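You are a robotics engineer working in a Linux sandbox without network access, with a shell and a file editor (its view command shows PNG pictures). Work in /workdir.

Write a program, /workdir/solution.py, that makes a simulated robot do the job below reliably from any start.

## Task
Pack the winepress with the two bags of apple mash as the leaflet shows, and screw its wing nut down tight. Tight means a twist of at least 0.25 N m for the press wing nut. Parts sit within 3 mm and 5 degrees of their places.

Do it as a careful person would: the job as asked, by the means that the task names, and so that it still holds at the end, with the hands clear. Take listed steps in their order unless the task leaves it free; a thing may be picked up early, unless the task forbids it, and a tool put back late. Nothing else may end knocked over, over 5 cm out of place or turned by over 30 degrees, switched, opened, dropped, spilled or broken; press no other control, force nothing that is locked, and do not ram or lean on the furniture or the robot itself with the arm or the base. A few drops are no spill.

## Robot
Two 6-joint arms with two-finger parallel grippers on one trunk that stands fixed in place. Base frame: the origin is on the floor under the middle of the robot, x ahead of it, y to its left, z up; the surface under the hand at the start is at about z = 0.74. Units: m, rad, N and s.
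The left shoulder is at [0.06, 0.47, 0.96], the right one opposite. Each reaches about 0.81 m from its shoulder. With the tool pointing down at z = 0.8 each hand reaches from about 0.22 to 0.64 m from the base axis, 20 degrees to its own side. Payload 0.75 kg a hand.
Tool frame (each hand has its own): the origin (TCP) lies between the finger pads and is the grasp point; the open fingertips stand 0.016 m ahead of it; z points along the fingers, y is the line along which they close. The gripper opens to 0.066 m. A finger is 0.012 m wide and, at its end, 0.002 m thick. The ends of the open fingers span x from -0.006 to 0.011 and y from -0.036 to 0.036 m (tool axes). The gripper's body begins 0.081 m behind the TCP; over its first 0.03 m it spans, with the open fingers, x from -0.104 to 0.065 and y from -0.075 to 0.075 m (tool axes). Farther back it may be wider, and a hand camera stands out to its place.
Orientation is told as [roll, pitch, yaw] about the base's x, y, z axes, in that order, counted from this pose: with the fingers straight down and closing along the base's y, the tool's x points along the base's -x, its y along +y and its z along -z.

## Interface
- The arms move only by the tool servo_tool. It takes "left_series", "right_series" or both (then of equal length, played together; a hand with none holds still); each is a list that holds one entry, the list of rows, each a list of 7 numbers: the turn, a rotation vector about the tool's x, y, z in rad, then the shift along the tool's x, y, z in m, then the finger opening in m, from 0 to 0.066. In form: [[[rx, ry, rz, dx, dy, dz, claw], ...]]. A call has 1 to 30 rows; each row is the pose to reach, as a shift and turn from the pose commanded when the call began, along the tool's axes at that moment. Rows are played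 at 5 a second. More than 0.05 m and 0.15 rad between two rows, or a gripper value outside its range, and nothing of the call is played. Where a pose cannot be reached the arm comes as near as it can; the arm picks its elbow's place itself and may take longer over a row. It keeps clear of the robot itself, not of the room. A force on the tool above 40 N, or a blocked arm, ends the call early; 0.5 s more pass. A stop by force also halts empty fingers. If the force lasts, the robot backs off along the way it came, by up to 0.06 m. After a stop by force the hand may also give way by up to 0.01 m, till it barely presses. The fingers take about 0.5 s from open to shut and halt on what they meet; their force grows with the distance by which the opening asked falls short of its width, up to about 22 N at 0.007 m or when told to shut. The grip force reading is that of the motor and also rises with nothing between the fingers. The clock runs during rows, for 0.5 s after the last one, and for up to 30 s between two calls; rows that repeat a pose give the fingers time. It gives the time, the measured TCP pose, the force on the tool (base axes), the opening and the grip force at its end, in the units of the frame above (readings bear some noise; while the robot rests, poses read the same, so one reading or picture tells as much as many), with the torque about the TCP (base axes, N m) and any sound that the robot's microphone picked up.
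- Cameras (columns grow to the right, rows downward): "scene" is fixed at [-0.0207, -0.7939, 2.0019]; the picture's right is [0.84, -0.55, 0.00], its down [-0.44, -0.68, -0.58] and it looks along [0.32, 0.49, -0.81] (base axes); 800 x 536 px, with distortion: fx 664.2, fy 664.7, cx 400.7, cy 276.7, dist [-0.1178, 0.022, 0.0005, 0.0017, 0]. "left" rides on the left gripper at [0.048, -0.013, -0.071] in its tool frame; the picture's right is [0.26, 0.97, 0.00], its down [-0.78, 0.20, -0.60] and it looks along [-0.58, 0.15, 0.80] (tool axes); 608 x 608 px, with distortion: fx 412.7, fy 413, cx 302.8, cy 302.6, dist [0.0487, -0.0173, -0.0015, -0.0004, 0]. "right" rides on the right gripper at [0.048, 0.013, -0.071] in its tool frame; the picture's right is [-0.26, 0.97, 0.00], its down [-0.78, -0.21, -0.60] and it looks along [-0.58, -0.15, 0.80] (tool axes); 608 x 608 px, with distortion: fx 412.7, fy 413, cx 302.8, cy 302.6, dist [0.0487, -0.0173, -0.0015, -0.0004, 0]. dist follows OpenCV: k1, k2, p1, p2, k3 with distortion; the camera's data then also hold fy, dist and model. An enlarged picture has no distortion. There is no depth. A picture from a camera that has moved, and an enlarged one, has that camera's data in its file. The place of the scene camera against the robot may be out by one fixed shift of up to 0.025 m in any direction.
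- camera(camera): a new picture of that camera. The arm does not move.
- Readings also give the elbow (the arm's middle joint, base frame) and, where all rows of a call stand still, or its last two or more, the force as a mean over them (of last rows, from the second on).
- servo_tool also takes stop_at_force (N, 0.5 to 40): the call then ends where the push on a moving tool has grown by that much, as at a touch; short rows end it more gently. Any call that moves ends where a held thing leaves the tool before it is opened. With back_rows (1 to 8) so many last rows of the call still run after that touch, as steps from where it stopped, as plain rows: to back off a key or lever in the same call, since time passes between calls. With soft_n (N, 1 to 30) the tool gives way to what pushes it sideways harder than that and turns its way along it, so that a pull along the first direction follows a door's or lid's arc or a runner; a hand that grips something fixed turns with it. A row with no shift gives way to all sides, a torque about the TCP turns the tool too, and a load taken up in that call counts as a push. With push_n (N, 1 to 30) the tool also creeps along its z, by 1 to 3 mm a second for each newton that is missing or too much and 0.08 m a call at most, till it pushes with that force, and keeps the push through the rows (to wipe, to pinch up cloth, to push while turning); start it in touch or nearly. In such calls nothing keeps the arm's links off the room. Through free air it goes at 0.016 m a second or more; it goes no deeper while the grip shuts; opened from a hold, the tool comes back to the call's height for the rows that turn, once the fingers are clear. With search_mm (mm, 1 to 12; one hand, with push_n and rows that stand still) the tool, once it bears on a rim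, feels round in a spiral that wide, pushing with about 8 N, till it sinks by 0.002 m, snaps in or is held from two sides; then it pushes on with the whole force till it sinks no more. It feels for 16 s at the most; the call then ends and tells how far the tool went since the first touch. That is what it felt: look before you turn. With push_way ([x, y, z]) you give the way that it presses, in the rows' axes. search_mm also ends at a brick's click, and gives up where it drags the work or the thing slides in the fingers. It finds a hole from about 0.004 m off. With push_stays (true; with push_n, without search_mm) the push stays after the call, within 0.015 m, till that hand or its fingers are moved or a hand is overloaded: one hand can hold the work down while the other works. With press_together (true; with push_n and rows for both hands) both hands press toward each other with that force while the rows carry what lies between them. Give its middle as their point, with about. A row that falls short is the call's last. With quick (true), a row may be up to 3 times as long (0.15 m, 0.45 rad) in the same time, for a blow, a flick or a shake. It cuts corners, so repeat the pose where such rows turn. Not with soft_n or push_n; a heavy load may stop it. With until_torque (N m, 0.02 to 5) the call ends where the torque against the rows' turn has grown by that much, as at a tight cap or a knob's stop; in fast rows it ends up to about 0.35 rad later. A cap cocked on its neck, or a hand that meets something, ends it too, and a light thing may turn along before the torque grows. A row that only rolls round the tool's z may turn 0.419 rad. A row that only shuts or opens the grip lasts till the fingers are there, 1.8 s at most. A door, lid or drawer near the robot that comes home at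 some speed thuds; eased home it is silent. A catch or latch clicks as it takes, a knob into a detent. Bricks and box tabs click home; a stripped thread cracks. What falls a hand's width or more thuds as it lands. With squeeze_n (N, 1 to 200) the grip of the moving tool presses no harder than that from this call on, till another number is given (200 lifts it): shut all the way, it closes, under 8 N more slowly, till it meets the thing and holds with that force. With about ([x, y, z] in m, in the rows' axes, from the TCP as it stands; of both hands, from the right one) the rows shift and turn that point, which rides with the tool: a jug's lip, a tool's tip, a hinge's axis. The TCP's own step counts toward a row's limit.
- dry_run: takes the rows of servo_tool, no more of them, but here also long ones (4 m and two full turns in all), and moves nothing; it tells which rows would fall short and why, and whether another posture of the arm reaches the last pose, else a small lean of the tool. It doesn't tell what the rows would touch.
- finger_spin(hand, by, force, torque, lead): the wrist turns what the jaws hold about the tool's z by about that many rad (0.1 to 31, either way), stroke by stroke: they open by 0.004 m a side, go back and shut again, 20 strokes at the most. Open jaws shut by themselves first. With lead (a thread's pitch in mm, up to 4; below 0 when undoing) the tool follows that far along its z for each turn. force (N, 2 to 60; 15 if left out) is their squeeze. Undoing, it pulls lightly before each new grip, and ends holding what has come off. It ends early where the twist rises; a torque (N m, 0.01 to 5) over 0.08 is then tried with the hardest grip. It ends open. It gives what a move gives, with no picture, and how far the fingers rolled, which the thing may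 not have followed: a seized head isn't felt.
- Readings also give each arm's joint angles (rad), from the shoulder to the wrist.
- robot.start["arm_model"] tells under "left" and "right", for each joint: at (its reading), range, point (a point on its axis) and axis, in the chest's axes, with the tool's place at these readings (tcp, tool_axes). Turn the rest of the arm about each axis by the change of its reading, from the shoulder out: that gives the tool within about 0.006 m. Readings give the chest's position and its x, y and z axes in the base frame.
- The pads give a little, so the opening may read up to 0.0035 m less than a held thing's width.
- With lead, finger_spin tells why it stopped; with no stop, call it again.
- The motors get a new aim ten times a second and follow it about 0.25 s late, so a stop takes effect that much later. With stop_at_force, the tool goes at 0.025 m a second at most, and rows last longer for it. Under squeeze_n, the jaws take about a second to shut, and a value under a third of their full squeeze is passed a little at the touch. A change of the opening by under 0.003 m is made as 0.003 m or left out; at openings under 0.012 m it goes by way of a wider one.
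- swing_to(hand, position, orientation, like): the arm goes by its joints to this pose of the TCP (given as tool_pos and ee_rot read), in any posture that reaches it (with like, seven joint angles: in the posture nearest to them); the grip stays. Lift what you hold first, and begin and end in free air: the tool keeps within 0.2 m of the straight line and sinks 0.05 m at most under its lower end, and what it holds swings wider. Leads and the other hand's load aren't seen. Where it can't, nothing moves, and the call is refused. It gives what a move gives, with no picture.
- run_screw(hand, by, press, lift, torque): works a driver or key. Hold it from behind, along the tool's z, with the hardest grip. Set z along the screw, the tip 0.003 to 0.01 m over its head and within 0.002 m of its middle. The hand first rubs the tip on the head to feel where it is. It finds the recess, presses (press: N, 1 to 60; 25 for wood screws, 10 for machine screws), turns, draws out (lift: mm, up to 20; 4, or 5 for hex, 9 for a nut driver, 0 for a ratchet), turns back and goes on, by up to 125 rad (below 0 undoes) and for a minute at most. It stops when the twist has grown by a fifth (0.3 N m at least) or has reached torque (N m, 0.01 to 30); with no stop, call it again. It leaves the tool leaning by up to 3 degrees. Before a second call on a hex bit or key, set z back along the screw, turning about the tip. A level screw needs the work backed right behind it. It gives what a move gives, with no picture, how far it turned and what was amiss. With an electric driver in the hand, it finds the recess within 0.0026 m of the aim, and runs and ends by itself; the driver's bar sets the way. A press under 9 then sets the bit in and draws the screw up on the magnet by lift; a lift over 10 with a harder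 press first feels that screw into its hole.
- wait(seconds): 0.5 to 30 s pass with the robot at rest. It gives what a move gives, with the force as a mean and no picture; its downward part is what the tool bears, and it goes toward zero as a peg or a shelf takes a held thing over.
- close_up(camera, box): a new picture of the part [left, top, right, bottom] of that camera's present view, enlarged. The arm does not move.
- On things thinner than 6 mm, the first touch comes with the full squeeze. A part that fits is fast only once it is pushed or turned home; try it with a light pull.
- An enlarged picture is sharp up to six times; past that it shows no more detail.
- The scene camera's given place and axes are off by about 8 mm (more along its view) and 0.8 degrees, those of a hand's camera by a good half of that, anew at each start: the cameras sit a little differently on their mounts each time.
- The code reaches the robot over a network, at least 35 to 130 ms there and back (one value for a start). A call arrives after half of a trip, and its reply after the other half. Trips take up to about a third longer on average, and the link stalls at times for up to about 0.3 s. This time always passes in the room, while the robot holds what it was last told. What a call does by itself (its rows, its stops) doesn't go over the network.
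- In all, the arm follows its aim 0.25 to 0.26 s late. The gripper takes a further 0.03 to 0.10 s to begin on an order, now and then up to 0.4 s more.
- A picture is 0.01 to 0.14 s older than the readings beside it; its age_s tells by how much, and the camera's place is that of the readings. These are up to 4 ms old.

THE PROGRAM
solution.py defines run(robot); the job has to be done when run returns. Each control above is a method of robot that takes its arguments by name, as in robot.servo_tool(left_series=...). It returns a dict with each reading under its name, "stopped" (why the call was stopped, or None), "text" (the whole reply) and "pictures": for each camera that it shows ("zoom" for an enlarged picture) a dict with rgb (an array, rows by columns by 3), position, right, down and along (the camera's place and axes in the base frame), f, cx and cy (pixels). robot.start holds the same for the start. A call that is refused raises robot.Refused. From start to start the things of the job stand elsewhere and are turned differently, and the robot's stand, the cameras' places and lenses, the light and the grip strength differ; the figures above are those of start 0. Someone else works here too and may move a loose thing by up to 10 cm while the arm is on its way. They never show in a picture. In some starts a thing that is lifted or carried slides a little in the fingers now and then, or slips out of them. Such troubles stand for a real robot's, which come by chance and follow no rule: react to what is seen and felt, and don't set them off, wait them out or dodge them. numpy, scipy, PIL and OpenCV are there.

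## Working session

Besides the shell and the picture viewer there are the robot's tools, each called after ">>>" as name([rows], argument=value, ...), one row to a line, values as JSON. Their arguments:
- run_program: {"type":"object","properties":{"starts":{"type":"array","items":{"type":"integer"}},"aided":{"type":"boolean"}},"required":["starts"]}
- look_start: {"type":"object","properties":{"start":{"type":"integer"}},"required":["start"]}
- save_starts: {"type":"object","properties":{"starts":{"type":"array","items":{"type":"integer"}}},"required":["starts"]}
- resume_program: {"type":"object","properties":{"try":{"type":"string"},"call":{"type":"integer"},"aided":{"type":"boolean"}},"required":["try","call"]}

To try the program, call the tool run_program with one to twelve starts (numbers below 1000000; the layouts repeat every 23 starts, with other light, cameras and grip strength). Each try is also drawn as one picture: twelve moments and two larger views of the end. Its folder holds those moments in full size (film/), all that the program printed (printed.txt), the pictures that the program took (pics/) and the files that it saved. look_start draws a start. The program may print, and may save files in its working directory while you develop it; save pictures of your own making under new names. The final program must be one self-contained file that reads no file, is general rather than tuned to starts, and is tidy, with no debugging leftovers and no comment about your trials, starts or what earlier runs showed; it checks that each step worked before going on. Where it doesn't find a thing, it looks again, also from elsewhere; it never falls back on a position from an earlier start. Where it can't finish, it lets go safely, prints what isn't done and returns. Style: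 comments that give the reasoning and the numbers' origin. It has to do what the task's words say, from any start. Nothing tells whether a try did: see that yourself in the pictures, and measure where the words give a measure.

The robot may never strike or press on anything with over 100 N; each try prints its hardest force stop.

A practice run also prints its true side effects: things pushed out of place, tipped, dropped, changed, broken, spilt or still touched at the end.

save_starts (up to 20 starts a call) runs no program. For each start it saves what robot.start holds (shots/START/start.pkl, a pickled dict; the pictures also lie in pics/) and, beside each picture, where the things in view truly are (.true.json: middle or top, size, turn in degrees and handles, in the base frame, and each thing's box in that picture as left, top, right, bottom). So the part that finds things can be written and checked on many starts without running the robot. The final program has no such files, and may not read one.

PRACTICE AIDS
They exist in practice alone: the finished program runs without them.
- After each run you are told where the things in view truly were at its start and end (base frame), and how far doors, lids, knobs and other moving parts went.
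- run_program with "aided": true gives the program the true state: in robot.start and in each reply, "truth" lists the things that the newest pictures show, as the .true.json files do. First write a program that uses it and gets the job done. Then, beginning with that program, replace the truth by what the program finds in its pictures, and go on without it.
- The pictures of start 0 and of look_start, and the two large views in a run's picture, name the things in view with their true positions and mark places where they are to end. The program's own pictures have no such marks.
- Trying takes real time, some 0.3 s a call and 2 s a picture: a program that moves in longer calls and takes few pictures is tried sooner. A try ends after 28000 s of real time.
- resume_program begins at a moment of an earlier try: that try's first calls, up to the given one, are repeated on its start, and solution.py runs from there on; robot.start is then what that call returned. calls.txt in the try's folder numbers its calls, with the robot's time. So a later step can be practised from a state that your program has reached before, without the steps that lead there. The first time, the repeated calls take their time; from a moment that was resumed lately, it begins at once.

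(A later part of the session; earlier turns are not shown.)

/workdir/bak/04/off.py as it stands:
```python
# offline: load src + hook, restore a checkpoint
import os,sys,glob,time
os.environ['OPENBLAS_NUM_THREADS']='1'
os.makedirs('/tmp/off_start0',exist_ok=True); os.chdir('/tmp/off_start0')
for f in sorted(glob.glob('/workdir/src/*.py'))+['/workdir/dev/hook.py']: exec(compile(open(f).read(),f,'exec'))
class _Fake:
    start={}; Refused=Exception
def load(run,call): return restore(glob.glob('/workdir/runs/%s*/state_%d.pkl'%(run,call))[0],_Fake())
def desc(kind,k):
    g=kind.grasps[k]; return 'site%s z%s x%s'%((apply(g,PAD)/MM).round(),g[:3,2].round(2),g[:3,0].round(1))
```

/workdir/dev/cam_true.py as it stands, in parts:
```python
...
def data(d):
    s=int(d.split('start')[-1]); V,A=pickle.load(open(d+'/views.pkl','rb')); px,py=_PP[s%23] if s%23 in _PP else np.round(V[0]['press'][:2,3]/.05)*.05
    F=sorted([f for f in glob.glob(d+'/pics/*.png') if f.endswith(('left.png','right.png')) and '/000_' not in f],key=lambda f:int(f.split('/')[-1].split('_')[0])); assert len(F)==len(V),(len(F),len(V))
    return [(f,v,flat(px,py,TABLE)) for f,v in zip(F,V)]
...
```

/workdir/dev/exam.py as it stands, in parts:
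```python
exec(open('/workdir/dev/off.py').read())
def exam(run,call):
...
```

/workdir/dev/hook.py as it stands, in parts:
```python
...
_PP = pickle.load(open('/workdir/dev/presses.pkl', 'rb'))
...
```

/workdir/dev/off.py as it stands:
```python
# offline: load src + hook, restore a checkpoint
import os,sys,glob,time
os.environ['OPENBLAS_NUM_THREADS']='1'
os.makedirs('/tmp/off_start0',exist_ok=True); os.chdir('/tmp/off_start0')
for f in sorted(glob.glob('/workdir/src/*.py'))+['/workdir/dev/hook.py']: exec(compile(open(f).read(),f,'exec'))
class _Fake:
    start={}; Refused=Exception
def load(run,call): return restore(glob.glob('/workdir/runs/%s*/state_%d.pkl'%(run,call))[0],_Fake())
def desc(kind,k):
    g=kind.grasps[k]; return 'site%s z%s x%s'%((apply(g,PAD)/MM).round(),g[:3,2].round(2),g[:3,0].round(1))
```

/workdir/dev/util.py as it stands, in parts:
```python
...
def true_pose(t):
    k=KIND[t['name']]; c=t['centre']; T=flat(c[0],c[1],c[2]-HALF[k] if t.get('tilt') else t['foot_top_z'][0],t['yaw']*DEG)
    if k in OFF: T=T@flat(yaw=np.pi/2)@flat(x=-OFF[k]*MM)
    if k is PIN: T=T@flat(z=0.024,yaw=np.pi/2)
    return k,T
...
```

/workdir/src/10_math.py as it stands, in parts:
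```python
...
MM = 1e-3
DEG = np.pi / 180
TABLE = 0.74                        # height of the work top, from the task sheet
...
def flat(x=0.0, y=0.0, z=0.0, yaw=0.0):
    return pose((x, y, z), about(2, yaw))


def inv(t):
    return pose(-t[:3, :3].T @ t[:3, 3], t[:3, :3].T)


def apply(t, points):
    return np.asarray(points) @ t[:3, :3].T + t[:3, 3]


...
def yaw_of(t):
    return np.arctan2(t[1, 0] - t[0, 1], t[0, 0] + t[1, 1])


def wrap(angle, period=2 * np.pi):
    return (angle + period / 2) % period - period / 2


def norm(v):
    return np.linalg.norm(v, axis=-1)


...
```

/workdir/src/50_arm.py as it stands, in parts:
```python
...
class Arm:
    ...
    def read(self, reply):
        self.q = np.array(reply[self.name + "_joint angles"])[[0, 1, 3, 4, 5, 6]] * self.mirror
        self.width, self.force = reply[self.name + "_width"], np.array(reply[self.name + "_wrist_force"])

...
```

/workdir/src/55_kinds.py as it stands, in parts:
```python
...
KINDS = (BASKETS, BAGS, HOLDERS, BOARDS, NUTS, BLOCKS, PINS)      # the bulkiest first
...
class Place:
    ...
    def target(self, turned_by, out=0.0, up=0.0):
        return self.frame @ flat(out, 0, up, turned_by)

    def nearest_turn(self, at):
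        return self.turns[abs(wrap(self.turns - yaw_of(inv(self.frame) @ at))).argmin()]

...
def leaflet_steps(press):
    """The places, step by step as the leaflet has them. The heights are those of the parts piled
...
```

```bash
cd /workdir; for f in runs/0[12]*/log.txt; do if grep -q "left the tool" $f; then echo $f; grep -B3 -A6 "left the tool" $f | cut -c1-190; fi; done; for d in runs/011* runs/019* runs/020_start{9,14,16,17}; do echo -n "$d: "; grep -c "PUT" $d/log.txt | tr '\n' ' '; grep "TROUBLE" $d/log.txt | cut -c1-90 | head -5| tr '\n' ';'; echo; done
```

```text
runs/013_start2/log.txt
[376 502]   locate f199 board 385 0.90 err (-0.3 -0.4 -1.3 | -0.2 t0.4)
[378 504]   locate f200 board 623 0.88 err (-0.4 -0.2 -1.2 | -0.1 t0.4)
[381 507]   load f202 239 0.77 slid <-0.3 0.2 0.5 | -0.0 0.3 0.2> err (-0.3 -0.2 -1.2 | -0.1 t0.1) f196 434 0.70 fix [-0.2 -1.6 -0.4] 0.44 w 17.2 F [ 2.8  0.2 -2.4]
[382 509] STOPPED servo_tool stopped in row 7 (left hand): the held thing left the tool; the commanded pose is now the measured one
[382 509] TROUBLE f202 the left arm was stopped: stopped in row 7 (left hand): the held thing left the tool; the commanded pose is now the measured one
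[382 509] Traceback (most recent call last):
  File "solution.py", line 1671, in run
    Packer(b).pack()
    ~~~~~~~~~~~~~~^^
  File "solution.py", line 1570, in pack
    self.bring_one(open_places)
--
    ~~~~~~~~~~^^^^^^^^^^^^^^^^^^^^^^^^^^^^^^^
  File "solution.py", line 862, in follow
    raise Trouble(f"the {self.name} arm was stopped: {stopped}")
<run_path>.Trouble: the left arm was stopped: stopped in row 7 (left hand): the held thing left the tool; the commanded pose is now the measured one

[382 509] done real 274 cpu 34
runs/019_start0/log.txt
[889 1174]   locate f472 wing nut 709 0.91 err (4.1 -0.2 2.3 | 0.0 t0.3)
[892 1178]   load f476 False 0.85 slid <0.0 -0.0 0.0 | 0.0 0.0 0.0> err (6.1 -0.4 16.3 | -14.9 t0.9) f471 186 0.89 fix [ 0.8 -0.4 -0.7] 0.21 w 30.2 F [ -2.7  -2.6 -12.8]
[892 1178] TROUBLE f476 the wing nut does not lie in the hand as it should
[894 1181] STOPPED servo_tool stopped in row 4 (right hand): the held thing left the tool; the commanded pose is now the measured one
[894 1181] TROUBLE f476 the right arm was stopped: stopped in row 4 (right hand): the held thing left the tool; the commanded pose is now the measured one
[902 1187] survey f484 press [ 0.51 -0.1 ] 0.1 area [ 0.28  1.04 -0.79  0.57] cpu 75
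[902 1187]     board [ 0.54 -0.1   0.89] (-0.1 0.0 -0.1 | -0.9 t0.0)
[902 1187]     board [ 0.48 -0.1   0.89] (-0.7 -0.5 -0.0 | -0.6 t0.0)
[902 1187]     bag [ 0.54 -0.1   0.84] (-59.2 -0.0 0.0 | -179.6 t0.0)
[902 1187]     basket half [ 0.47 -0.1   0.84] (-0.3 -1.2 0.0 | -1.2 t0.0)
[902 1187]     block [ 0.48 -0.1   0.93] (1.2 -0.2 -0.0 | -0.5 t0.0)
runs/019_start3/log.txt
[401 558]   locate f249 pin 45 0.91 err (-0.6 -1.2 -1.2 | -0.1 t0.8)
[403 560]   locate f250 pin 91 0.98 err (-1.4 -1.4 -3.3 | -0.2 t0.8)
[409 565]   locate f251 pin 156 0.98 err (0.0 -1.6 -2.3 | -0.2 t0.8)
[411 569] STOPPED servo_tool stopped in row 8 (right hand): the held thing left the tool; the commanded pose is now the measured one
[411 569] TROUBLE f251 the right arm was stopped: stopped in row 8 (right hand): the held thing left the tool; the commanded pose is now the measured one
[421 578] survey f275 press [ 0.52 -0.12] 0.1 area [ 0.31  1.04 -0.8   0.54] cpu 45
[421 578]     basket half [ 0.49 -0.13  0.84] (0.5 1.6 0.0 | -1.1 t0.0)
[421 578]     bag [ 0.56 -0.13  0.84] (0.8 -0.5 0.0 | -0.6 t0.0)
[421 578]     basket half [ 0.56 -0.12  0.84] (-0.5 -0.2 0.0 | -1.0 t0.1)
[421 578]     bag [ 0.49 -0.12  0.84] (1.4 -0.1 0.0 | 0.6 t0.0)
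[421 578]     pin [ 0.52 -0.2   0.88] (1.0 0.3 -0.0 | -0.2 t0.0)
--
[821 1059]   locate f439 block 309 1.00 err (-0.0 0.5 0.7 | 0.2 t0.1)
[824 1062]   load f440 True 0.95 slid <-0.6 -0.2 0.2 | 0.1 -0.2 -0.1> err (0.4 1.3 0.9 | 0.1 t0.5) f434 676 0.83 fix [-0.5 -1.1 -2.9] 0.15 w 22.8 F [ 4.1 -0.7 -2.3]
[825 1066] SOUND heard: thud
[825 1066] STOPPED servo_tool stopped in row 14 (right hand): the held thing left the tool; the commanded pose is now the measured one
[825 1066] TROUBLE f440 the right arm was stopped: stopped in row 14 (right hand): the held thing left the tool; the commanded pose is now the measured one
[835 1077] survey f448 press [ 0.52 -0.12] 0.1 area [ 0.31  1.04 -0.8   0.54] cpu 71
[835 1077]     basket half [ 0.49 -0.13  0.84] (0.5 1.6 0.0 | -1.1 t0.0)
[835 1077]     bag [ 0.56 -0.13  0.84] (-59.0 -0.5 0.0 | -178.6 t0.0)
[835 1077]     basket half [ 0.56 -0.12  0.84] (-0.5 -0.2 0.0 | -1.0 t0.1)
[835 1077]     bag [ 0.49 -0.12  0.84] (1.4 -0.1 0.0 | 0.6 t0.0)
[835 1077]     pin [ 0.52 -0.2   0.88] (1.0 0.3 -0.0 | -0.2 t0.0)
runs/019_start4/log.txt
[129 236]   locate f86 bag 217 0.99 err (0.8 -1.7 1.8 | -0.4 t0.8)
[132 239]   load f87 True 0.95 slid <0.1 -0.0 0.1 | -0.0 -0.9 0.8> err (0.4 -2.5 2.1 | 0.5 t1.3) f81 511 0.81 fix [ 0.1  0.9 -0.6] 0.27 w 42.6 F [ 1.2 -0.1 -3.7]
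[133 242] SOUND heard: thud
[133 242] STOPPED servo_tool stopped in row 9 (left hand): the held thing left the tool; the commanded pose is now the measured one
[133 242] TROUBLE f87 the left arm was stopped: stopped in row 9 (left hand): the held thing left the tool; the commanded pose is now the measured one
[143 254] survey f121 press [ 0.45 -0.15] -0.1 area [ 0.23  0.97 -0.83  0.51] cpu 24
[143 254]     bag [ 0.48 -0.16  0.84] (0.5 0.2 0.0 | -0.1 t0.0)
[143 254]     board [0.57 0.24 0.75] (-0.5 3.8 0.0 | 0.4 t0.0)
[143 254]     board [0.55 0.1  0.76] (-2.5 -0.6 0.0 | -0.0 t0.0)
[143 254]     block [ 0.51 -0.58  0.75] (1.5 2.3 -0.0 | 0.2 t0.0)
[143 254]     block [ 0.65 -0.42  0.75] (-0.8 -0.1 -0.0 | -0.5 t0.0)
runs/020_start16/log.txt
[516 761]   locate f273 board 550 0.98 err (-2.0 -2.7 2.0 | 0.1 t1.0)
[519 764]   load f274 True 0.96 slid <-0.1 0.2 0.3 | -0.1 -0.1 -0.1> err (-2.1 -2.4 3.0 | -0.1 t1.1) f268 800 0.78 fix [-0.3  0.2 -0.7] 0.21 w 16.9 F [ 0.7 -0.8 -3.5]
[521 770] SOUND heard: thud
[521 770] STOPPED servo_tool stopped in row 12 (left hand): the held thing left the tool; the commanded pose is now the measured one
[521 770] TROUBLE f274 the left arm was stopped: stopped in row 12 (left hand): the held thing left the tool; the commanded pose is now the measured one
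[524 774] LOSE board [0.39 0.05 0.9 ]
[539 804] EXAMINE [ 0.5  -0.01  0.87] 3
[539 804] MADE OUT f296 board None
[539 804] PUT f299 basket half True 347 0.78 <1.9 0.0 -0.0 | -0.1 -0.0 -0.0> TRUE <0.5 1.0 0.0 | 0.0> real 439
[539 804] PUT f301 basket half True 905 0.76 <-1.6 0.5 -0.3 | 0.1 0.1 -0.2> TRUE <-1.5 -0.0 0.0 | 0.0> real 440
[539 804] MADE OUT f314 board None
runs/011_start0: 
runs/011_start12: 
runs/011_start15: 
runs/011_start18: 
runs/011_start2: 
runs/011_start3: 
runs/011_start5: 
runs/011_start7: 
runs/019_start0: 16 [892 1178] TROUBLE f476 the wing nut does not lie in the hand as it should;[894 1181] TROUBLE f476 the right arm was stopped: stopped in row 4 (right hand): the held;[905 1194] TROUBLE f485 the wing nut is not where it was;[916 1209] TROUBLE f494 the wing nut is not where it was;[927 1225] TROUBLE f503 the wing nut is not where it was;
runs/019_start1: 14 
runs/019_start3: 14 [347 487] TROUBLE disturbed;[411 569] TROUBLE f251 the right arm was stopped: stopped in row 8 (right hand): the held ;[825 1066] TROUBLE f440 the right arm was stopped: stopped in row 14 (right hand): the hel;[942 1204] TROUBLE f502 the wing nut does not go home;[945 1208] TROUBLE f503 no free spot for the wing nut;
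runs/019_start4: 1 [133 242] TROUBLE f87 the left arm was stopped: stopped in row 9 (left hand): the held thi;[160 297] TROUBLE f176 the bag is not where it was;[185 347] TROUBLE f261 the bag is not where it was;[211 400] TROUBLE f352 the bag is not where it was;[256 492] TROUBLE f466 no bag is in sight;
runs/019_start5: 15 [755 985] TROUBLE f366 the right arm was stopped: stopped in row 5 (right hand): the arm w;[760 992] TROUBLE f370 the right arm was stopped: stopped in row 5 (right hand): the arm w;[908 1182] TROUBLE f458 no hand reaches all round the wing nut;[914 1186] TROUBLE f468 no hand reaches all round the wing nut;[919 1186] TROUBLE f478 no hand reaches all round the wing nut;
runs/019_start6: 15 [289 426] TROUBLE f150 the basket half is not where it was;
runs/020_start9: 15 [113 192] TROUBLE f83 the right arm was stopped: stopped in row 8 (right hand): the arm wa;[264 388] TROUBLE f156 the basket half is not where it was;
runs/020_start14: 14 [550 789] TROUBLE f281 the block is not where it was;
runs/020_start16: 15 [521 770] TROUBLE f274 the left arm was stopped: stopped in row 12 (left hand): the held t;[730 1063] TROUBLE f415 the right arm can't reach there;
runs/020_start17: 14 [413 607] TROUBLE disturbed;[631 944] TROUBLE disturbed;grep: runs/011_start0/log.txt: No such file or directory
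grep: runs/011_start0/log.txt: No such file or directory
grep: runs/011_start12/log.txt: No such file or directory
grep: runs/011_start12/log.txt: No such file or directory
grep: runs/011_start15/log.txt: No such file or directory
grep: runs/011_start15/log.txt: No such file or directory
grep: runs/011_start18/log.txt: No such file or directory
grep: runs/011_start18/log.txt: No such file or directory
grep: runs/011_start2/log.txt: No such file or directory
grep: runs/011_start2/log.txt: No such file or directory
grep: runs/011_start3/log.txt: No such file or directory
grep: runs/011_start3/log.txt: No such file or directory
grep: runs/011_start5/log.txt: No such file or directory
grep: runs/011_start5/log.txt: No such file or directory
grep: runs/011_start7/log.txt: No such file or directory
grep: runs/011_start7/log.txt: No such file or directory
```

```bash
cd /workdir; python3 dev/acc.py 020 -v | head -90
```

```text
_start14 bag l 44 [ 0.2  0.2 -0.2 -2.   1.   1.  -4.  -1.   0.6 -1.  -2.  -0.  -4. ]
_start14 bag l 20 [-0.2 -0.5 -0.2 -1.  -1.  -1.   0.  -0.1 -0.8 -0.1 -0.  -1.   0. ]
_start14 bas l 36 [ 0.2  0.4 -0.1  0.5  1.  -1.   0.   0.6  1.6  0.3  0.5  1.   0. ]
_start14 bas r 36 [ 0.7  1.6 -0.7 -0.5  1.   2.  -1.  -0.9 -1.3 -0.3 -1.5 -1.   0. ]
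_start14 pin r 10 [-3.4 -0.6  0.1 -4.   0.5 -1.  -0.   0.2  0.5 -0.1  1.   0.5  1. ]
_start14 pin r 44 [-0.2 -0.1  0.2 -1.  -0.5  1.  -0.  -0.6 -1.3  0.8 -1.  -1.5 -0. ]
_start14 boa l 28 [ 1.2 -0.5  0.   2.5 -2.  -0.   0.  -2.2  1.9  0.  -1.5  1.   0. ]
_start14 boa r 28 [ 0.7 -0.9 -0.6  0.5 -0.  -2.   0.  -0.6  0.1  1.3 -0.5 -1.   1. ]
_start14 boa l 44 [-0.4 -1.2 -0.2 -0.5 -1.  -3.   0.  -0.3 -1.1 -0.5 -0.5  0.   0. ]
_start14 blo r 20 [-0.4  0.8  0.1  0.   1.   0.   0.  -0.1 -0.4  0.1  0.   0.   0. ]
_start14 blo r 28 [ 0.2 -0.2  0.1  0.   0.  -0.   1.  -0.4  0.5  0.4  0.   1.   1. ]
_start14 blo r 28 [ 0.4  0.3 -0.2  1.  -0.  -2.  -0.  -0.4  1.5  0.1  0.   2.  -0. ]
_start14 blo r 20 [-0.4  0.2 -0.   0.  -0.   1.   1.  -0.6  0.5  0.5 -1.   0.   1. ]
_start14 win r 28 [ 1.5 -0.6 -0.   1.  -1.7 -3.   0.  -0.3  0.2 -0.2 -0.  -0.   0. ]
_start16 bag l 44 [-1.3 -0.8  0.1 -2.   0.   1.   0.   0.5 -1.3 -0.3 -0.  -1.   0. ]
_start16 bag l 28 [-0.4 -0.6  0.1 -1.  -1.  -3.   0.  -0.6 -0.8 -0.3 -1.  -1.   0. ]
_start16 bas r 28 [-1.1  0.4 -0.2 -1.5 -0.  -1.   0.  -0.4 -1.4 -0.4 -0.5 -1.   0. ]
_start16 bas l 36 [-0.8 -1.7 -0.3 -1.5 -1.   1.   0.   0.1  0.7 -0.1 -0.5  1.   0. ]
_start16 pin r 28 [ 2.1  1.5  0.2  3.   1.5 -2.   1.   1.4  0.6  0.7  2.   0.5  1. ]
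_start16 pin l 51 [ 1.  -0.2 -0.2  1.  -0.5  0.   0.  -1.  -0.2  0.4 -1.  -0.5  1. ]
_start16 boa l 28 [ 2.2  1.1  0.4  2.5 -0.  -2.   0.  -1.3 -1.1 -2.6 -0.5 -1.  -3. ]
_start16 boa l 44 [ 0.4 -1.5 -0.4  0.5 -1.   0.   0.   0.8 -0.6  0.9  0.5  0.   1. ]
_start16 blo r 40 [-0.2  0.3 -0.1 -0.   0.  -1.   0.  -0.  -0.5 -0.1  0.   0.   0. ]
_start16 blo r 52 [-0.2 -0.3 -0.1  1.  -1.   2.   0.   0.4  1.1 -0.   1.   1.   0. ]
_start16 blo r 36 [ 0.2 -0.6  0.  -0.  -0.  -1.   0.  -0.8 -0.9  0.  -1.  -1.   0. ]
_start16 blo r 52 [-0.1  0.1  0.2  1.  -0.  -1.   0.  -0.8  0.3  0.   0.  -0.   0. ]
_start16 win r 44 [-0.2 -1.6  0.3 -1.2 -1.9 -3.   0.   0.5 -0.   0.5  0.  -0.   1. ]
_start17 bag r 20 [-0.3  0.5  0.1 -0.   0.  -1.   0.   1.2  0.2 -0.3  1.   0.   0. ]
_start17 bag r 28 [-0.1 -0.1 -0.1 -1.  -0.  -1.   0.   0.   0.6  0.1  0.  -0.   0. ]
_start17 bas r 28 [ 0.8  0.3  0.3  0.5  1.   2.   0.   1.3  0.7 -0.   1.5  1.   0. ]
_start17 bas l 52 [ 0.4  0.3  0.2 -1.5  1.   0.   0.   0.4  0.3  0.  -1.5  1.   0. ]
_start17 pin r 10 [-0.1 -0.6  0.  -6.   0.5  5.  -1.  -9.4  2.6 -4.1 -9.   2.5 -4. ]
_start17 pin r 10 [-0.3 -0.   0.  -1.  -0.5  0.  -0.   0.2  0.2  0.1  0.   0.5 -0. ]
_start17 pin r 36 [ 0.  -0.3 -0.  -0.  -0.5  1.  -0.   0.1  0.2 -0.8  0.  -0.5 -1. ]
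_start17 boa r 28 [ 1.3  0.2  0.   1.5  1.   0.   1.  -0.5 -0.4  0.6 -0.5  0.   1. ]
_start17 boa r 28 [-0.6  0.4 -0.1 -1.5  0.  -2.   0.   1.3  1.2  0.2  1.5  1.   0. ]
_start17 blo r 28 [-0.1  0.2  0.2 -0.   0.  -1.   0.   1.5 -0.5 -0.3  2.  -1.  -0. ]
_start17 blo r 20 [ 0.2 -0.5  0.1  0.  -0.   0.   0.  -1.2  0.4  0.3 -1.  -0.   0. ]
_start17 blo r 20 [-0.7 -0.2  0.   0.   0.   0.   0.  -0.2  0.8 -0.2  0.   1.   0. ]
_start17 blo r 28 [-0.3  1.4 -0.1  0.   2.  -2.   0.  -0.9 -0.6  0.2 -1.  -0.   0. ]
_start17 win r 36 [-0.4 -0.1  0.1 -1.2 -0.7  0.   0.  -0.7  1.2  4.9  0.   0.   5. ]
tart2302 bag l 36 [ 0.2 -0.2 -0.1 -0.  -1.  -1.   0.  -0.3 -1.2 -0.3 -1.  -1.   0. ]
tart2307 bag r 20 [ 2.4 -0.2 -0.5  3.   0.   1.   0.   0.2  0.8  0.3 -0.   1.   0. ]
tart2310 bag r 20 [ 0.5 -0.   0.1 -0.   0.  -0.   0.   0.7 -0.5  0.2  1.   0.   0. ]
tart2310 bag l 36 [-1.4 -0.7  0.2 -2.  -0.  -3.   0.   0.2  0.4 -0.7 -0.   1.   0. ]
tart2310 bas l 44 [-0.2  1.5 -0.1  0.5  1.  -3.   0.   0.2 -0.6  0.4  0.5 -1.   0. ]
tart2318 bag r 20 [ 0.6  0.1  0.2  1.   0.   1.   0.  -0.8 -0.5 -0.1 -1.   0.   0. ]
tart2318 bag l 28 [-0.4 -0.3  0.  -1.  -1.  -0.   0.  -1.1  0.8 -0.1 -1.  -0.   0. ]
tart2318 bas l 28 [ 1.1 -0.6 -0.1  1.5 -1.  -1.   0.  -0.4  2.5  1.  -0.5  2.   1. ]
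tart2318 bas r 28 [ 0.  -0.2 -0.2 -0.5 -1.  -1.   0.  -0.6 -1.5  0.  -0.5 -1.   0. ]
tart2318 bas r 36 [-0.1 -0.2 -0.5 -0.5 -1.  -0.  -1.   0.   0.8  0.  -0.5  1.   0. ]
tart2318 pin r 10 [ 0.2 -1.3 -0.2  2.  -1.5 -2.   1.   0.4  0.8  0.4  1.   1.5 -0. ]
0_start9 bag r 28 [-0.4 -0.6 -0.1 -1.  -1.   0.   0.  -1.3  0.9 -0.5 -2.  -0.  -1. ]
0_start9 bag r 36 [-0.6 -0.1  0.2 -2.   0.  -1.   2.  -0.9 -0.6  0.5 -2.   0.   2. ]
0_start9 bas r 28 [-0.7 -0.  -0.3 -0.5 -1.  -2.   0.  -0.6 -0.8 -0.2 -0.5 -1.   0. ]
0_start9 bas r 28 [ 0.  -0.4 -0.1 -0.5 -1.   0.   0.  -0.9 -0.5 -0.1 -1.5 -1.   0. ]
0_start9 bas r 36 [-0.6  0.1 -0.  -1.5  1.   0.   0.  -1.   0.2  0.  -1.5  1.   0. ]
0_start9 pin r 10 [-1.1 -2.5 -0.4 -1.  -2.5 -4.   0.   0.9  0.1  0.5  1.   0.5  0. ]
0_start9 pin r 44 [-0.9 -0.2  0.1 -1.   0.5  2.  -0.   0.1  0.   0.3 -0.   0.5 -0. ]
0_start9 boa r 28 [-1.3  0.8  0.3 -1.5  0.   1.   1.  -2.  -0.2  0.1 -2.5 -0.   0. ]
0_start9 boa r 44 [-0.  -0.4 -0.1 -0.5  0.  -1.   0.  -1.3 -0.1  0.4 -1.5  0.   0. ]
0_start9 blo r 28 [-0.6  0.2  0.1 -1.  -0.  -1.   1.  -0.4 -1.1  0.3 -1.  -2.   1. ]
0_start9 blo r 35 [ 0.3 -0.1  0.   0.   0.   0.   0.  -0.2  0.4  0.5  0.   1.   1. ]
0_start9 blo r 28 [-0.5  0.3 -0.4 -1.   0.   2.  -1.   0.4  0.5 -0.4 -0.   1.   0. ]
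0_start9 blo r 44 [ 0.1  0.2 -0.3  1.   1.   0.  -0.   0.1 -0.2  0.2  2.   0.  -0. ]
0_start9 win r 28 [ 0.2  0.3  0.   0.9  0.5  1.   0.  -0.  -0.2  0.3 -0.   0.   0. ]
             guide est x y yaw | guide true x y z yaw | move on release x y yaw | inspect error x y yaw | final true x y yaw
bag  14 mean [-0.1 -0.2 -0.0] [-0.6 -0.3 -0.5 -0.1] [ 0.1  0.1 -0.1] [ 0.3  0.0  0.0] [-0.6 -0.1 -0.2] 
bag  14 sd   [ 0.9  0.4  0.2] [ 1.3  0.6  1.3  1.2] [ 1.4  0.6  0.3] [ 0.4  0.5  0.9] [ 1.0  0.6  1.2] max 2.0
bas  13 mean [-0.0  0.1 -0.2] [-0.4  0.0 -0.3 -0.2] [-0.1  0.2  0.2] [ 0.3 -0.1 -0.0] [-0.5  0.2  0.1] 
bas  13 sd   [ 0.6  0.8  0.3] [ 0.9  1.0  1.4  0.4] [ 0.8  1.4  0.4] [ 0.6  0.5  0.2] [ 0.9  1.1  0.3] max 2.1
pin  10 mean [-0.3 -0.4 -0.0] [-0.8 -0.3  0.0  0.1] [ 0.2  0.7 -0.3] [-0.2 -0.1  0.0] [-0.6  0.4 -0.2] 
pin  10 sd   [ 1.4  1.0  0.2] [ 2.5  1.1  2.4  0.5] [ 2.1  1.4  1.1] [ 0.4  0.4  0.5] [ 2.9  1.0  1.4] max 9.3
boa   9 mean [ 0.4 -0.2 -0.1] [ 0.4 -0.3 -1.0  0.2] [-1.0  0.3 -0.2] [-0.1 -0.0  0.0] [-0.6  0.0  0.0] 
boa   9 sd   [ 1.0  0.9  0.3] [ 1.4  0.8  1.2  0.4] [ 1.9  1.2  1.1] [ 0.4  0.7  0.3] [ 1.1  0.7  1.2] max 2.5
blo  16 mean [-0.1  0.1 -0.0] [ 0.1  0.2 -0.2  0.1] [-0.1  0.0  0.1] [-0.2 -0.1 -0.1] [ 0.0  0.2  0.2] 
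blo  16 sd   [ 0.3  0.5  0.2] [ 0.6  0.6  1.1  0.5] [ 0.9  1.2  0.3] [ 0.6  0.5  0.3] [ 0.9  0.9  0.4] max 2.2
win   4 mean [ 0.3 -0.5  0.1] [-0.1 -0.9 -1.2  0.0] [ 0.1  0.9  1.5] [-0.1  0.3 -0.1] [ 0.0  0.0  1.5] 
win   4 sd   [ 0.7  0.7  0.1] [ 1.1  1.0  1.8  0.0] [ 1.1  1.0  2.1] [ 0.4  0.5  0.3] [ 0.0  0.0  2.1] max 0.0
```

```bash
cd /workdir; python3 dev/hist.py 020_start14 020_start16 020_start17 020_start9 | cut -c1-150 | head -150
```

```text
020_start14
   99 [bag] bag0(-1 3|-3 t1)
   107 [bag] bag0(-2 0|-4 t1)
   110 [-] bag0(-2 0|-4)
   149 [bag] bag1(0 1|0 t1)
   152 [-] bag1(0 1|0)
   203 [basket half] bas1(-0.5 0|0 t1)
   208 [basket half] bas1(-0.5 -1|0 t1)
   211 [-] bas1(-0.5 -1|0)
   276 [-] bas0(-1.5 -1|0)
   326 [pin] bas1(0.5 0|1) pin1(1 0.5|0 t3) bas0(0.5 1|1)
   329 [-] pin1(1 0.5|1)
   375 [pin] bas0(-0.5 1|1)
   384 [pin] bas1(0.5 -1|1 t1) pin1(2 -0.5|0 t2) bas0(0.5 -1|1) pin0(0 -0.5|0 t1)
   387 [-] bas1(0.5 -1|1) pin1(2 -0.5|0) pin0(-1 -1.5|0)
   423 [board] bas1(-0.5 -1|2) pin1(2 0.5|-1) boa1(-0.5 1|0 t1) pin0(-2 -0.5|-2)
   435 [board] bas1(-0.5 1|1) pin1(1 0.5|-6) bas0(-0.5 -1|1) pin0(-2 -0.5|-6)
   437 [board] bas1(-0.5 0|1) pin1(1 -0.5|-5) boa1(1.5 -1|0 t2)
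   440 [-] boa1(1.5 -1|0)
   466 [board] pin1(1 -0.5|-4)
   477 [board] boa1(-0.5 0|0 t3)
   479 [board] boa1(0.5 1|1 t3)
   482 [-] boa1(0.5 1|1)
   523 [board] pin1(0 0.5|-3) bas0(-0.5 1|0) pin0(-1 0.5|1) boa0(-0.5 2|0)
   529 [board] boa0(-0.5 1|0)
   535 [board] pin0(-1 0.5|2) boa0(-0.5 -1|0)
   537 [board] boa0(-0.5 0|0 t1)
   540 [-] boa0(-0.5 0|0)
   598 [block] blo1(-1 0|0)
   612 [block] blo1(0 0|0)
   664 [block] blo0(0 1|1 t1)
   667 [-] blo0(0 1|1)
   697 [block] blo0(-1 0|0 t1)
   703 [block] blo0(1 -2|0 t1)
   709 [block] blo0(0 1|0 t1)
   711 [block] blo0(-2 0|0 t1)
   714 [-] blo0(-2 0|0)
   769 [block] blo0(0 1|0 t1) blo1(-1 -1|1 t1) blo0(-1 1|0)
   772 [-] blo0(0 1|0) blo1(0 -1|1)
   835 [-] win0(0 0|0)
   1062 [-] blo1(0 0|0) blo0(-1 0|-1)
020_start16
   92 [bag] bag0(6 2|0 t1)
   107 [bag] bag0(0 0|0 t2)
   116 [bag] bag0(1 0|0 t2)
   119 [-] bag0(0 -1|0)
   201 [bag] bag1(-2 1|0 t1)
   207 [bag] bag1(1 1|0 t1)
   209 [bag] bag1(1 1|0)
   277 [basket half] bas1(0.5 1|0)
   326 [basket half] bas0(-1.5 0|0 t1)
   341 [basket half] bas0(-0.5 1|0)
   372 [pin] bas1(1.5 0|0)
   388 [pin] bas0(-0.5 0|0)
   393 [pin] bas0(0.5 1|1) bas1(1.5 0|0 t1) pin1(2 0.5|1 t2)
   396 [-] bas1(1.5 1|0) pin1(2 0.5|1)
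   498 [pin] bas0(0.5 1|0) pin0(1 0.5|0 t2) pin1(1 0.5|1)
   501 [-] pin0(1 0.5|1) bas1(1.5 0|0)
   585 [board] pin0(1 1.5|1) bas1(1.5 1|1) pin1(1 1.5|1)
   597 [board] pin0(0 0.5|1) bas1(0.5 0|1) pin1(2 1.5|1)
   603 [board] pin0(-1 0.5|1) bag1(-1 2|0 t3) bas1(-0.5 0|0) pin1(1 0.5|1) boa1(-2.5 1|0 t2)
   609 [board] bas0(-0.5 1|0) bag1(0 1|0) pin1(0 0.5|1) boa1(-2.5 0|0)
   611 [board] boa1(-1.5 0|0)
   614 [-] boa1(0.5 1|-3)
   658 [board] boa1(0.5 1|-2)
   672 [board] boa0(0.5 0|1 t1)
   675 [-] boa0(0.5 0|1)
   715 [block] blo1(0 -1|0 t1)
   721 [block] blo1(-1 1|2 t2)
   727 [block] boa0(1.5 0|1) blo1(0 0|2 t1)
   729 [block] blo1(0 1|1)
   741 [-] blo1(-1 1|1) boa1(-0.5 1|-3)
   773 [-] blo1(0 0|0)
   829 [block] blo0(1 1|0 t1)
   832 [-] blo0(1 1|0)
   869 [block] blo1(-1 1|0 t1) boa1(-0.5 1|-2)
   880 [-] blo1(-1 1|0)
   918 [block] blo0(0 0|0 t1)
   921 [-] blo0(0 0|0)
   973 [wing nut] win0(0 0|0)
   980 [-] win0(0 0|1)
   1149 [-] blo1(-1 2|-1) blo1(0 0|-1) boa1(-0.5 1|-3)
020_start17
   129 [bag] bag0(1 0|0 t1)
   132 [-] bag0(1 0|0)
   205 [bag] bag1(0 0|0)
   253 [basket half] bas0(-0.5 -1|0 t1)
   262 [basket half] bas0(1.5 0|0)
   265 [-] bas0(1.5 1|0)
   313 [basket half] bas1(1.5 -1|0)
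   357 [pin] bas0(1.5 0|1)
   407 [pin] bas1(0.5 0|-1) pin1(0 -0.5|0 t1) bas0(-0.5 0|-1)
   410 [-] pin1(0 0.5|0)
   459 [pin] bas1(0.5 0|0) bas0(-0.5 -1|0)
   462 [-] pin0(0 -0.5|-1)
   525 [board] bas1(-0.5 0|0) pin1(0 -0.5|0)
   531 [board] bas1(-0.5 0|-1) pin1(-1 -0.5|0)
   537 [board] bas1(-0.5 0|0)
   539 [board] boa1(0.5 0|1 t1)
   542 [-] boa1(0.5 0|1)
   611 [board] pin1(-1 0.5|1) bas0(0.5 0|-1) pin0(1 0.5|2)
   617 [board] bas0(0.5 0|0) pin0(1 -0.5|2) boa1(0.5 0|0)
   623 [board] boa0(-1.5 0|0 t1)
   625 [board] boa0(0.5 1|0 t1)
   628 [-] boa0(1.5 1|0)
   685 [block] blo0(2 -1|0)
   728 [block] bas0(0.5 0|-1) blo1(1 -1|0 t1)
   731 [-] blo1(1 0|0)
   767 [block] blo0(2 0|0) blo1(-1 0|0 t1)
   770 [-] blo0(2 -1|0) blo1(-1 0|0)
   847 [block] blo0(2 0|0 t1) blo0(-3 0|0 t1)
   853 [block] blo0(2 0|0) blo0(-2 0|0 t1)
   855 [block] blo0(0 0|0 t1)
   858 [-] blo0(0 -1|0)
   901 [wing nut] win0(0 0|2)
   910 [-] win0(0 0|5)
   1101 [-] blo0(2 0|-1) blo0(1 -1|0) blo1(-1 1|-1)
020_start9
   89 [bag] bag1(1 0|0 t1)
   92 [-] bag1(2 0|-1)
   185 [bag] bag0(-2 0|2)
   188 [-] bag1(1 0|-2)
   231 [basket half] bas1(0.5 1|0 t1)
   236 [-] bas1(0.5 1|0)
   381 [basket half] bas1(-1.5 1|0)
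   385 [basket half] bas1(0.5 0|0 t1)
   388 [-] bas1(1.5 1|0)
   444 [basket half] bas0(-1.5 0|0 t1)
   447 [-] bas0(-1.5 1|0)
   500 [pin] bas0(-0.5 1|1) pin1(1 0.5|0 t2)
   503 [-] pin1(1 0.5|0)
   539 [pin] bas1(0.5 0|0) pin1(1 0.5|1)
   546 [pin] bas0(0.5 0|0) pin0(0 -0.5|0 t1) bas1(1.5 0|0) pin1(1 0.5|0)
   549 [-] pin0(0 -0.5|0)
   617 [board] bas1(0.5 0|1)
   623 [board] pin0(0 0.5|0)
   629 [-] boa1(2.5 0|0)
   708 [board] pin0(0 -0.5|0)
   710 [board] boa0(-1.5 0|0)
   747 [block] bag0(-1 0|2) blo1(1 2|1)
   750 [-] bag0(-2 0|2)
   792 [block] blo0(0 1|1 t1)
   795 [-] blo0(0 1|1) blo1(1 2|0)
   840 [block] blo1(0 0|0)
   843 [-] blo1(1 0|0)
   879 [block] blo0(-1 2|1)
   893 [block] blo1(1 2|1) blo0(0 1|0 t1)
   896 [-] blo0(0 2|0)
   947 [wing nut] win0(0 1|0)
   954 [-] win0(0 0|0)
```

```bash
cd /workdir; awk -F'[][ ]' '$2>=575 && $2<=616' runs/020_start16/log.txt | cut -c1-200; echo; awk -F'[][ ]' '$2>=405 && $2<=442' runs/020_start14/log.txt | cut -c1-200;  echo; awk -F'[][ ]' '$2>=340 && $2<=372' runs/020_start17/log.txt | cut -c1-200
```

```text
[577 871]   load f338 True 0.87 slid <-0.0 0.2 0.6 | 0.1 -0.2 0.3> err (0.3 0.0 1.6 | 0.4 t1.0) f337 171 0.89 fix [-1.2  0.6 -0.3] 0.39 w 16.9 F [-2.7  2.3 -1.5]
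[579 872]   load f340 True 0.88 slid <-0.2 0.2 1.0 | -0.0 0.2 0.3> err (0.2 -0.4 0.7 | 0.5 t0.5) f339 177 0.85 fix [-0.5  0.4 -0.4] 0.42 w 16.9 F [ 4.5 -4.1 -0.9]
[579 872]  guided <-1.3 0.6 0.7 | 0.1 0.5 0.5> true <-1.5 1.0 -0.0 | 0.0>tilt1
[585 879]   load f342 True 0.81 slid <-0.1 0.2 0.9 | 0.1 0.1 0.2> err (0.2 -0.4 1.3 | 0.8 t0.3) f341 203 0.67 fix [-0.1  0.8 -1. ] 0.46 w 16.9 F [-3.1  2.7 -1.7]
[591 884]   load f344 True 0.83 slid <-0.1 0.1 0.8 | 0.3 0.0 0.2> err (-0.4 1.2 0.8 | -0.2 t0.7) f343 237 0.60 fix [ 0.4 -0.5 -0.3] 0.52 w 16.9 F [-3.   3.1 -0.6]
[591 884]  guided <-0.9 0.2 0.8 | -0.4 -0.6 -0.2> true <-0.5 -1.0 0.0 | 0.0>tilt1
[597 890]   load f349 True 0.85 slid <-0.1 1.0 3.4 | 7.9 0.1 -0.2> err (0.3 0.4 0.1 | -0.3 t7.8) f345 238 0.71 fix [-0.4 -0.1 -1.2] 0.26 w 16.9 F [ 0.8  1.6 11.8]
[603 897]   load f354 True 0.88 slid <-0.1 1.1 4.8 | 10.6 0.4 -0.1> err (-0.3 1.7 0.8 | -0.1 t2.4) f350 202 0.68 fix [-0.1 -0.1 -1.5] 0.22 w 17.2 F [ 4.1 -2.1 10.4]
[609 903]   load f356 True 0.85 slid <-0.1 1.1 5.0 | 11.0 0.1 0.1> err (-0.3 1.1 1.5 | 0.4 t0.5) f355 161 0.61 fix [-0.4 -0.2 -2.1] 0.24 w 16.9 F [ 4.1 -2.4 -0.1]
[609 903]  guided <2.2 1.1 -0.5 | 0.2 -0.5 0.4> true <2.5 -0.0 -2.0 | 0.0>
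[611 905]   load f361 True 0.78 slid <0.2 1.1 6.6 | 13.1 -1.7 0.2> err (0.3 1.6 1.9 | 0.6 t3.1) f357 194 0.76 fix [-0.2  0.  -1.7] 0.19 w 16.9 F [-3.6  3.8 10.3]
[616 912] PUT f365 board True 325 0.76 <-1.3 -1.1 0.0 | 0.0 -0.1 -2.6> TRUE <-0.5 -1.0 0.0 | -3.0> real 498
[616 912] checkpoint 616

[407 583]   load f210 True 0.94 slid <-0.2 -0.3 0.6 | -0.1 0.2 -0.1> err (-1.5 -1.7 4.2 | 0.1 t0.9) f204 578 0.95 fix [-0.1  0.  -0.1] 0.05 w 17.0 F [ 1.8 -0.5 -1.7]
[411 595]   load f212 True 0.89 slid <-0.1 -0.4 0.5 | -0.0 0.3 -0.1> err (-0.9 0.7 2.4 | -0.4 t0.1) f211 241 0.80 fix [-0.2  0.4  0.2] 0.36 w 17.0 F [-2.1  3.  -0.8]
[414 597]   load f214 True 0.86 slid <-0.1 -0.3 0.5 | 0.0 0.3 -0.0> err (-1.1 0.3 2.8 | -0.1 t0.3) f213 245 0.83 fix [-0.1  0.8  0.6] 0.41 w 17.0 F [ 0.9 -2.1 -2.5]
[414 597]  guided <-0.6 0.3 0.8 | 0.3 0.0 -0.1> true <0.5 -0.0 -2.0 | 0.0>tilt1
[417 600]   load f216 True 0.88 slid <-0.0 -0.4 0.4 | 0.3 0.4 0.1> err (-1.0 1.1 2.3 | 0.2 t0.4) f215 224 0.79 fix [-0.4  0.3 -0.4] 0.24 w 17.0 F [-2.8  3.3 -1.1]
[417 600]  guided <0.5 0.1 -0.7 | 0.4 0.1 0.2> true <1.5 -1.0 -3.0 | 0.0>tilt1
[423 606]   load f221 True 0.85 slid <0.4 -0.0 1.4 | 3.3 -1.9 0.7> err (-0.2 1.4 1.5 | 0.7 t3.8) f217 181 0.91 fix [-0.5  0.  -1.3] 0.11 w 17.0 F [-0.3  0.1 -0.1]
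[429 612]   load f223 True 0.89 slid <0.2 -0.2 0.9 | 2.8 -0.6 -0.0> err (-0.9 0.8 0.2 | 0.4 t1.6) f222 166 0.83 fix [-0.4  0.  -1.3] 0.09 w 17.0 F [ 2.9 -3.8 -1.2]
[435 618]   load f225 True 0.88 slid <0.2 0.0 1.3 | 4.0 -1.2 0.2> err (-1.3 1.5 0.8 | 0.0 t1.3) f224 140 0.76 fix [ 0.2 -0.  -1. ] 0.09 w 17.0 F [ 4.  -5.  -0.7]
[435 618]  guided <1.2 -0.5 0.8 | 1.1 -0.6 0.0> true <2.5 -2.0 -0.0 | 0.0>tilt1
[437 620]   load f227 True 0.84 slid <0.2 -0.1 0.9 | 2.8 -0.6 0.1> err (-1.0 0.9 -0.0 | -0.0 t1.0) f226 166 0.86 fix [-0.2  0.3 -1.4] 0.12 w 17.0 F [-2.1  4.2  5.3]
[442 625] PUT f231 board True 302 0.75 <-2.2 1.9 0.1 | 0.0 -0.1 0.0> TRUE <-1.5 1.0 -0.0 | 0.0> real 350
[442 625] checkpoint 442

[341 533]   load f198 True 0.80 slid <5.7 -0.6 -4.3 | 0.2 -7.9 1.3> err (-5.6 -0.0 -4.9 | 1.7 t0.5) f197 333 0.84 fix [-0.  -0.8 -0.7] 0.17 w 6.8 F [ 3.6  2.9 -0.3]
[346 537]   load f200 True 0.82 slid <5.6 -0.5 -4.3 | 0.3 -8.2 1.4> err (-5.6 0.0 -5.4 | 1.0 t0.5) f199 334 0.83 fix [-0.  -0.5 -0.5] 0.17 w 6.8 F [-3.6 -2.4 -0.5]
[346 537]  guided <-0.4 0.4 0.6 | 0.3 -0.5 0.0> true <-6.0 0.5 6.0 | -1.0>tilt8
[350 541]   load f202 True 0.80 slid <5.5 -0.5 -4.1 | 0.2 -8.3 1.3> err (-5.9 1.0 -5.1 | 1.0 t0.2) f201 327 0.80 fix [ 0.3 -1.1 -0.5] 0.18 w 6.8 F [ 3.3  2.3 -1.1]
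[350 541]  guided <-0.1 -0.6 -0.1 | -0.2 0.0 0.0> true <-6.0 0.5 5.0 | -1.0>tilt8
[357 549]   load f207 True 0.90 slid <0.9 -0.4 -2.8 | 0.2 -0.7 -0.0> err (-1.1 0.3 -3.1 | -0.3 t7.5) f203 346 0.86 fix [ 0.3 -0.8 -0.7] 0.22 w 6.8 F [-1.   0.5  1.7]
[362 555] PUT f211 pin True 116 0.78 <-9.4 2.6 -0.0 | 0.0 -0.0 -4.1> TRUE <-9.0 2.5 0.0 | -4.0> real 317
[362 555] checkpoint 362
[363 555] PICK pin right [ 0.52 -0.18  0.88] site [ 0.  0. 13.] lean 10 
[365 558]   locate f213 pin 59 0.85 err (-0.1 -0.2 -0.3 | 0.1 t0.1)
[371 564]   locate f215 pin 130 0.85 err (-0.1 -0.1 -0.3 | 0.0 t0.3)
```

```bash
cd /workdir; cat > dev/rel.py <<'E'
# estimate at the seat before release, against the truth before and after release and the inspection
exec(open('/workdir/dev/off.py').read())
KK={k.name:k for k in KINDS}; rows={}
for d in sum((sorted(glob.glob('/workdir/runs/%s*'%r)) for r in sys.argv[1:] if r!='-v'),[]):
    s=int(d.split('start')[-1]); V,_=pickle.load(open(d+'/views.pkl','rb'))
    W=V[0]['press']@inv(flat(*_PP[s%23],TABLE)); steps=leaflet_steps(V[0]['press'])
    for a,b,c in zip(V,V[1:],V[3:]):
        if a['load'] and not b['load'] and len(a['things'])==len(b['things'])==len(c['things']):
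            i=[t[3] for t in a['things']].index(True); k=KK[a['load']]; est=b['things'][i][1]
            if not b['things'][i][2]: continue
            p=min((p for st in steps for p in st if p.kind is k),key=lambda p:norm(apply(est,k.shape.middle)-apply(p.target(p.nearest_turn(est)),k.shape.middle))); T=p.target(p.nearest_turn(est))
            def tr(v):
                cs=[W@true_pose(t)[1] for t in v['truth'] if KIND.get(t['name']) is k.shape]; return min(cs,key=lambda P:norm(apply(P,k.shape.middle)-apply(T,k.shape.middle)))
            def dv(P,pt=k.shape.middle): return np.r_[(apply(inv(T)@P,pt)-pt)[:2]/MM,wrap(yaw_of(inv(T)@P),k.period)/DEG]
            foot=k.shape.middle*(1,1,0)
            try: r=np.r_[dv(est),dv(est,foot)[:2],dv(tr(a)),dv(tr(b)),dv(c['things'][i][1])]
            except ValueError: continue
            if abs(r).max()<8: rows.setdefault(k.name,[]).append(r)
            if '-v' in sys.argv: print(d[-8:],k.name[:3],r.round(1))
np.set_printoptions(precision=1,suppress=True,linewidth=200,sign=' ',floatmode='fixed')
print('rms:   est at seat | true before | true after-before | inspect-est(middle) | inspect-est(foot) | true after-est(foot)')
for k,r in rows.items():
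    r=np.array(r); f=lambda x:np.sqrt((x**2).mean(0))
    print('%-4s%3d'%(k[:3],len(r)),f(r[:,:3]),f(r[:,5:8]),f(r[:,8:11]-r[:,5:8]),f(r[:,11:14]-r[:,:3]),f(r[:,11:13]-r[:,3:5]),f(r[:,8:10]-r[:,3:5]))
E
python3 dev/rel.py 020
```

```text
rms:   est at seat | true before | true after-before | inspect-est(middle) | inspect-est(foot) | true after-est(foot)
bag  13 [ 0.5  0.6  0.2] [ 1.1  0.6  1.2] [ 0.4  0.3  0.3] [ 0.6  0.6  0.4] [ 0.6  0.7] [ 1.0  0.6]
bas  13 [ 0.6  0.7  0.2] [ 0.8  0.8  0.0] [ 0.4  0.6  0.3] [ 0.4  0.8  0.3] [ 0.4  0.8] [ 0.8  0.9]
pin   9 [ 1.0  0.4  0.4] [ 0.9  0.5  0.6] [ 0.5  0.6  0.6] [ 0.9  0.4  0.5] [ 0.9  0.4] [ 1.1  0.6]
boa   8 [ 1.4  1.2  0.4] [ 1.1  0.6  0.6] [ 0.8  0.5  1.1] [ 1.2  1.2  1.2] [ 1.3  1.5] [ 1.1  1.3]
blo  17 [ 0.7  0.7  0.2] [ 0.8  1.0  0.5] [ 0.4  0.4  0.0] [ 1.0  0.3  0.3] [ 1.2  0.3] [ 0.8  0.5]
```

```bash
cd /workdir; grep -B4 -A2 "STOPPED" runs/020_start9/log.txt | cut -c1-260; grep -B4 -A1 "STOPPED" runs/019_start5/log.txt | cut -c1-260; sed -n 111,115p runs/020_start9/calls.txt | cut -c1-400; ls runs/020_start9 | grep -v "^f0" | head -40
```

```text
[99 177]   locate f80 bag 48 1.00 err (-0.5 -3.7 -0.2 | 0.3 t0.0)
[103 181]   locate f81 bag 128 1.00 err (-0.2 -3.5 -0.2 | 0.2 t0.1)
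[107 185]   locate f82 bag 215 1.00 err (0.1 -3.5 -0.2 | 0.2 t0.1)
[112 190]   load f83 True 0.99 slid <0.1 -0.7 -0.2 | -0.6 -0.4 -0.3> err (0.7 -3.4 -0.5 | -0.0 t0.2) f77 449 0.93 fix [-0.7  0.6 -0.1] 0.36 w 41.0 F [ 3.1  4.5 -3.7]
[113 192] STOPPED servo_tool stopped in row 8 (right hand): the arm was blocked; the commanded pose is now the measured one
[113 192] TROUBLE f83 the right arm was stopped: stopped in row 8 (right hand): the arm was blocked; the commanded pose is now the measured one
[117 196]   load f84 True 0.99 slid <0.2 -0.7 -0.1 | -0.6 -0.4 -0.4> err (0.6 -3.2 0.7 | -0.8 t6.4)  w 41.0 F [-0.2  0.4 -3.8]
[739 968]   locate f360 wing nut 220 0.90 err (-3.5 3.6 1.9 | -0.8 t0.2)
[745 974]   locate f361 wing nut 489 0.88 err (-3.4 3.1 1.5 | -1.0 t0.3)
[751 980]   locate f362 wing nut 778 0.82 err (-3.2 3.1 1.1 | -0.6 t0.2)
[754 983]   load f366 True 0.74 slid <-0.1 0.4 0.3 | -0.1 -2.5 0.7> err (-3.6 2.1 0.6 | 3.5 t2.1) f357 662 0.74 fix [-1.6  1.6 -1.2] 0.14 w 31.2 F [10.1  0.8 -8. ]
[755 985] STOPPED servo_tool stopped in row 5 (right hand): the arm was blocked; the commanded pose is now the measured one
[755 985] TROUBLE f366 the right arm was stopped: stopped in row 5 (right hand): the arm was blocked; the commanded pose is now the measured one
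[759 988]   load f370 True 0.75 slid <1.1 -0.0 0.5 | -3.2 -6.2 0.9> err (-2.4 2.2 2.3 | 1.0 t1.5)  w 30.9 F [ 6.3  0.2 -6.6]
[760 992] STOPPED servo_tool stopped in row 5 (right hand): the arm was blocked; the commanded pose is now the measured one
[760 992] TROUBLE f370 the right arm was stopped: stopped in row 5 (right hand): the arm was blocked; the commanded pose is now the measured one
111 189.6 s servo_tool
112 189.7 s camera
113 192.2 s servo_tool
114 193.0 s swing_to
115 194.1 s servo_tool
calls.txt
e0165.jpg
e0192.jpg
e0221.jpg
e0247.jpg
e0273.jpg
e0300.jpg
e0327.jpg
e0354.jpg
exam_280.pkl
exam_286.pkl
exam_297.pkl
exam_308.pkl
exam_315.pkl
exam_323.pkl
exam_332.pkl
exam_347.pkl
film
film.png
log.txt
moves.pkl
pics
printed.txt
solution.py
state_134.pkl
state_190.pkl
state_238.pkl
state_260.pkl
state_332.pkl
state_390.pkl
state_449.pkl
state_505.pkl
state_551.pkl
state_575.pkl
state_58.pkl
state_631.pkl
state_670.pkl
state_715.pkl
state_752.pkl
state_797.pkl
```

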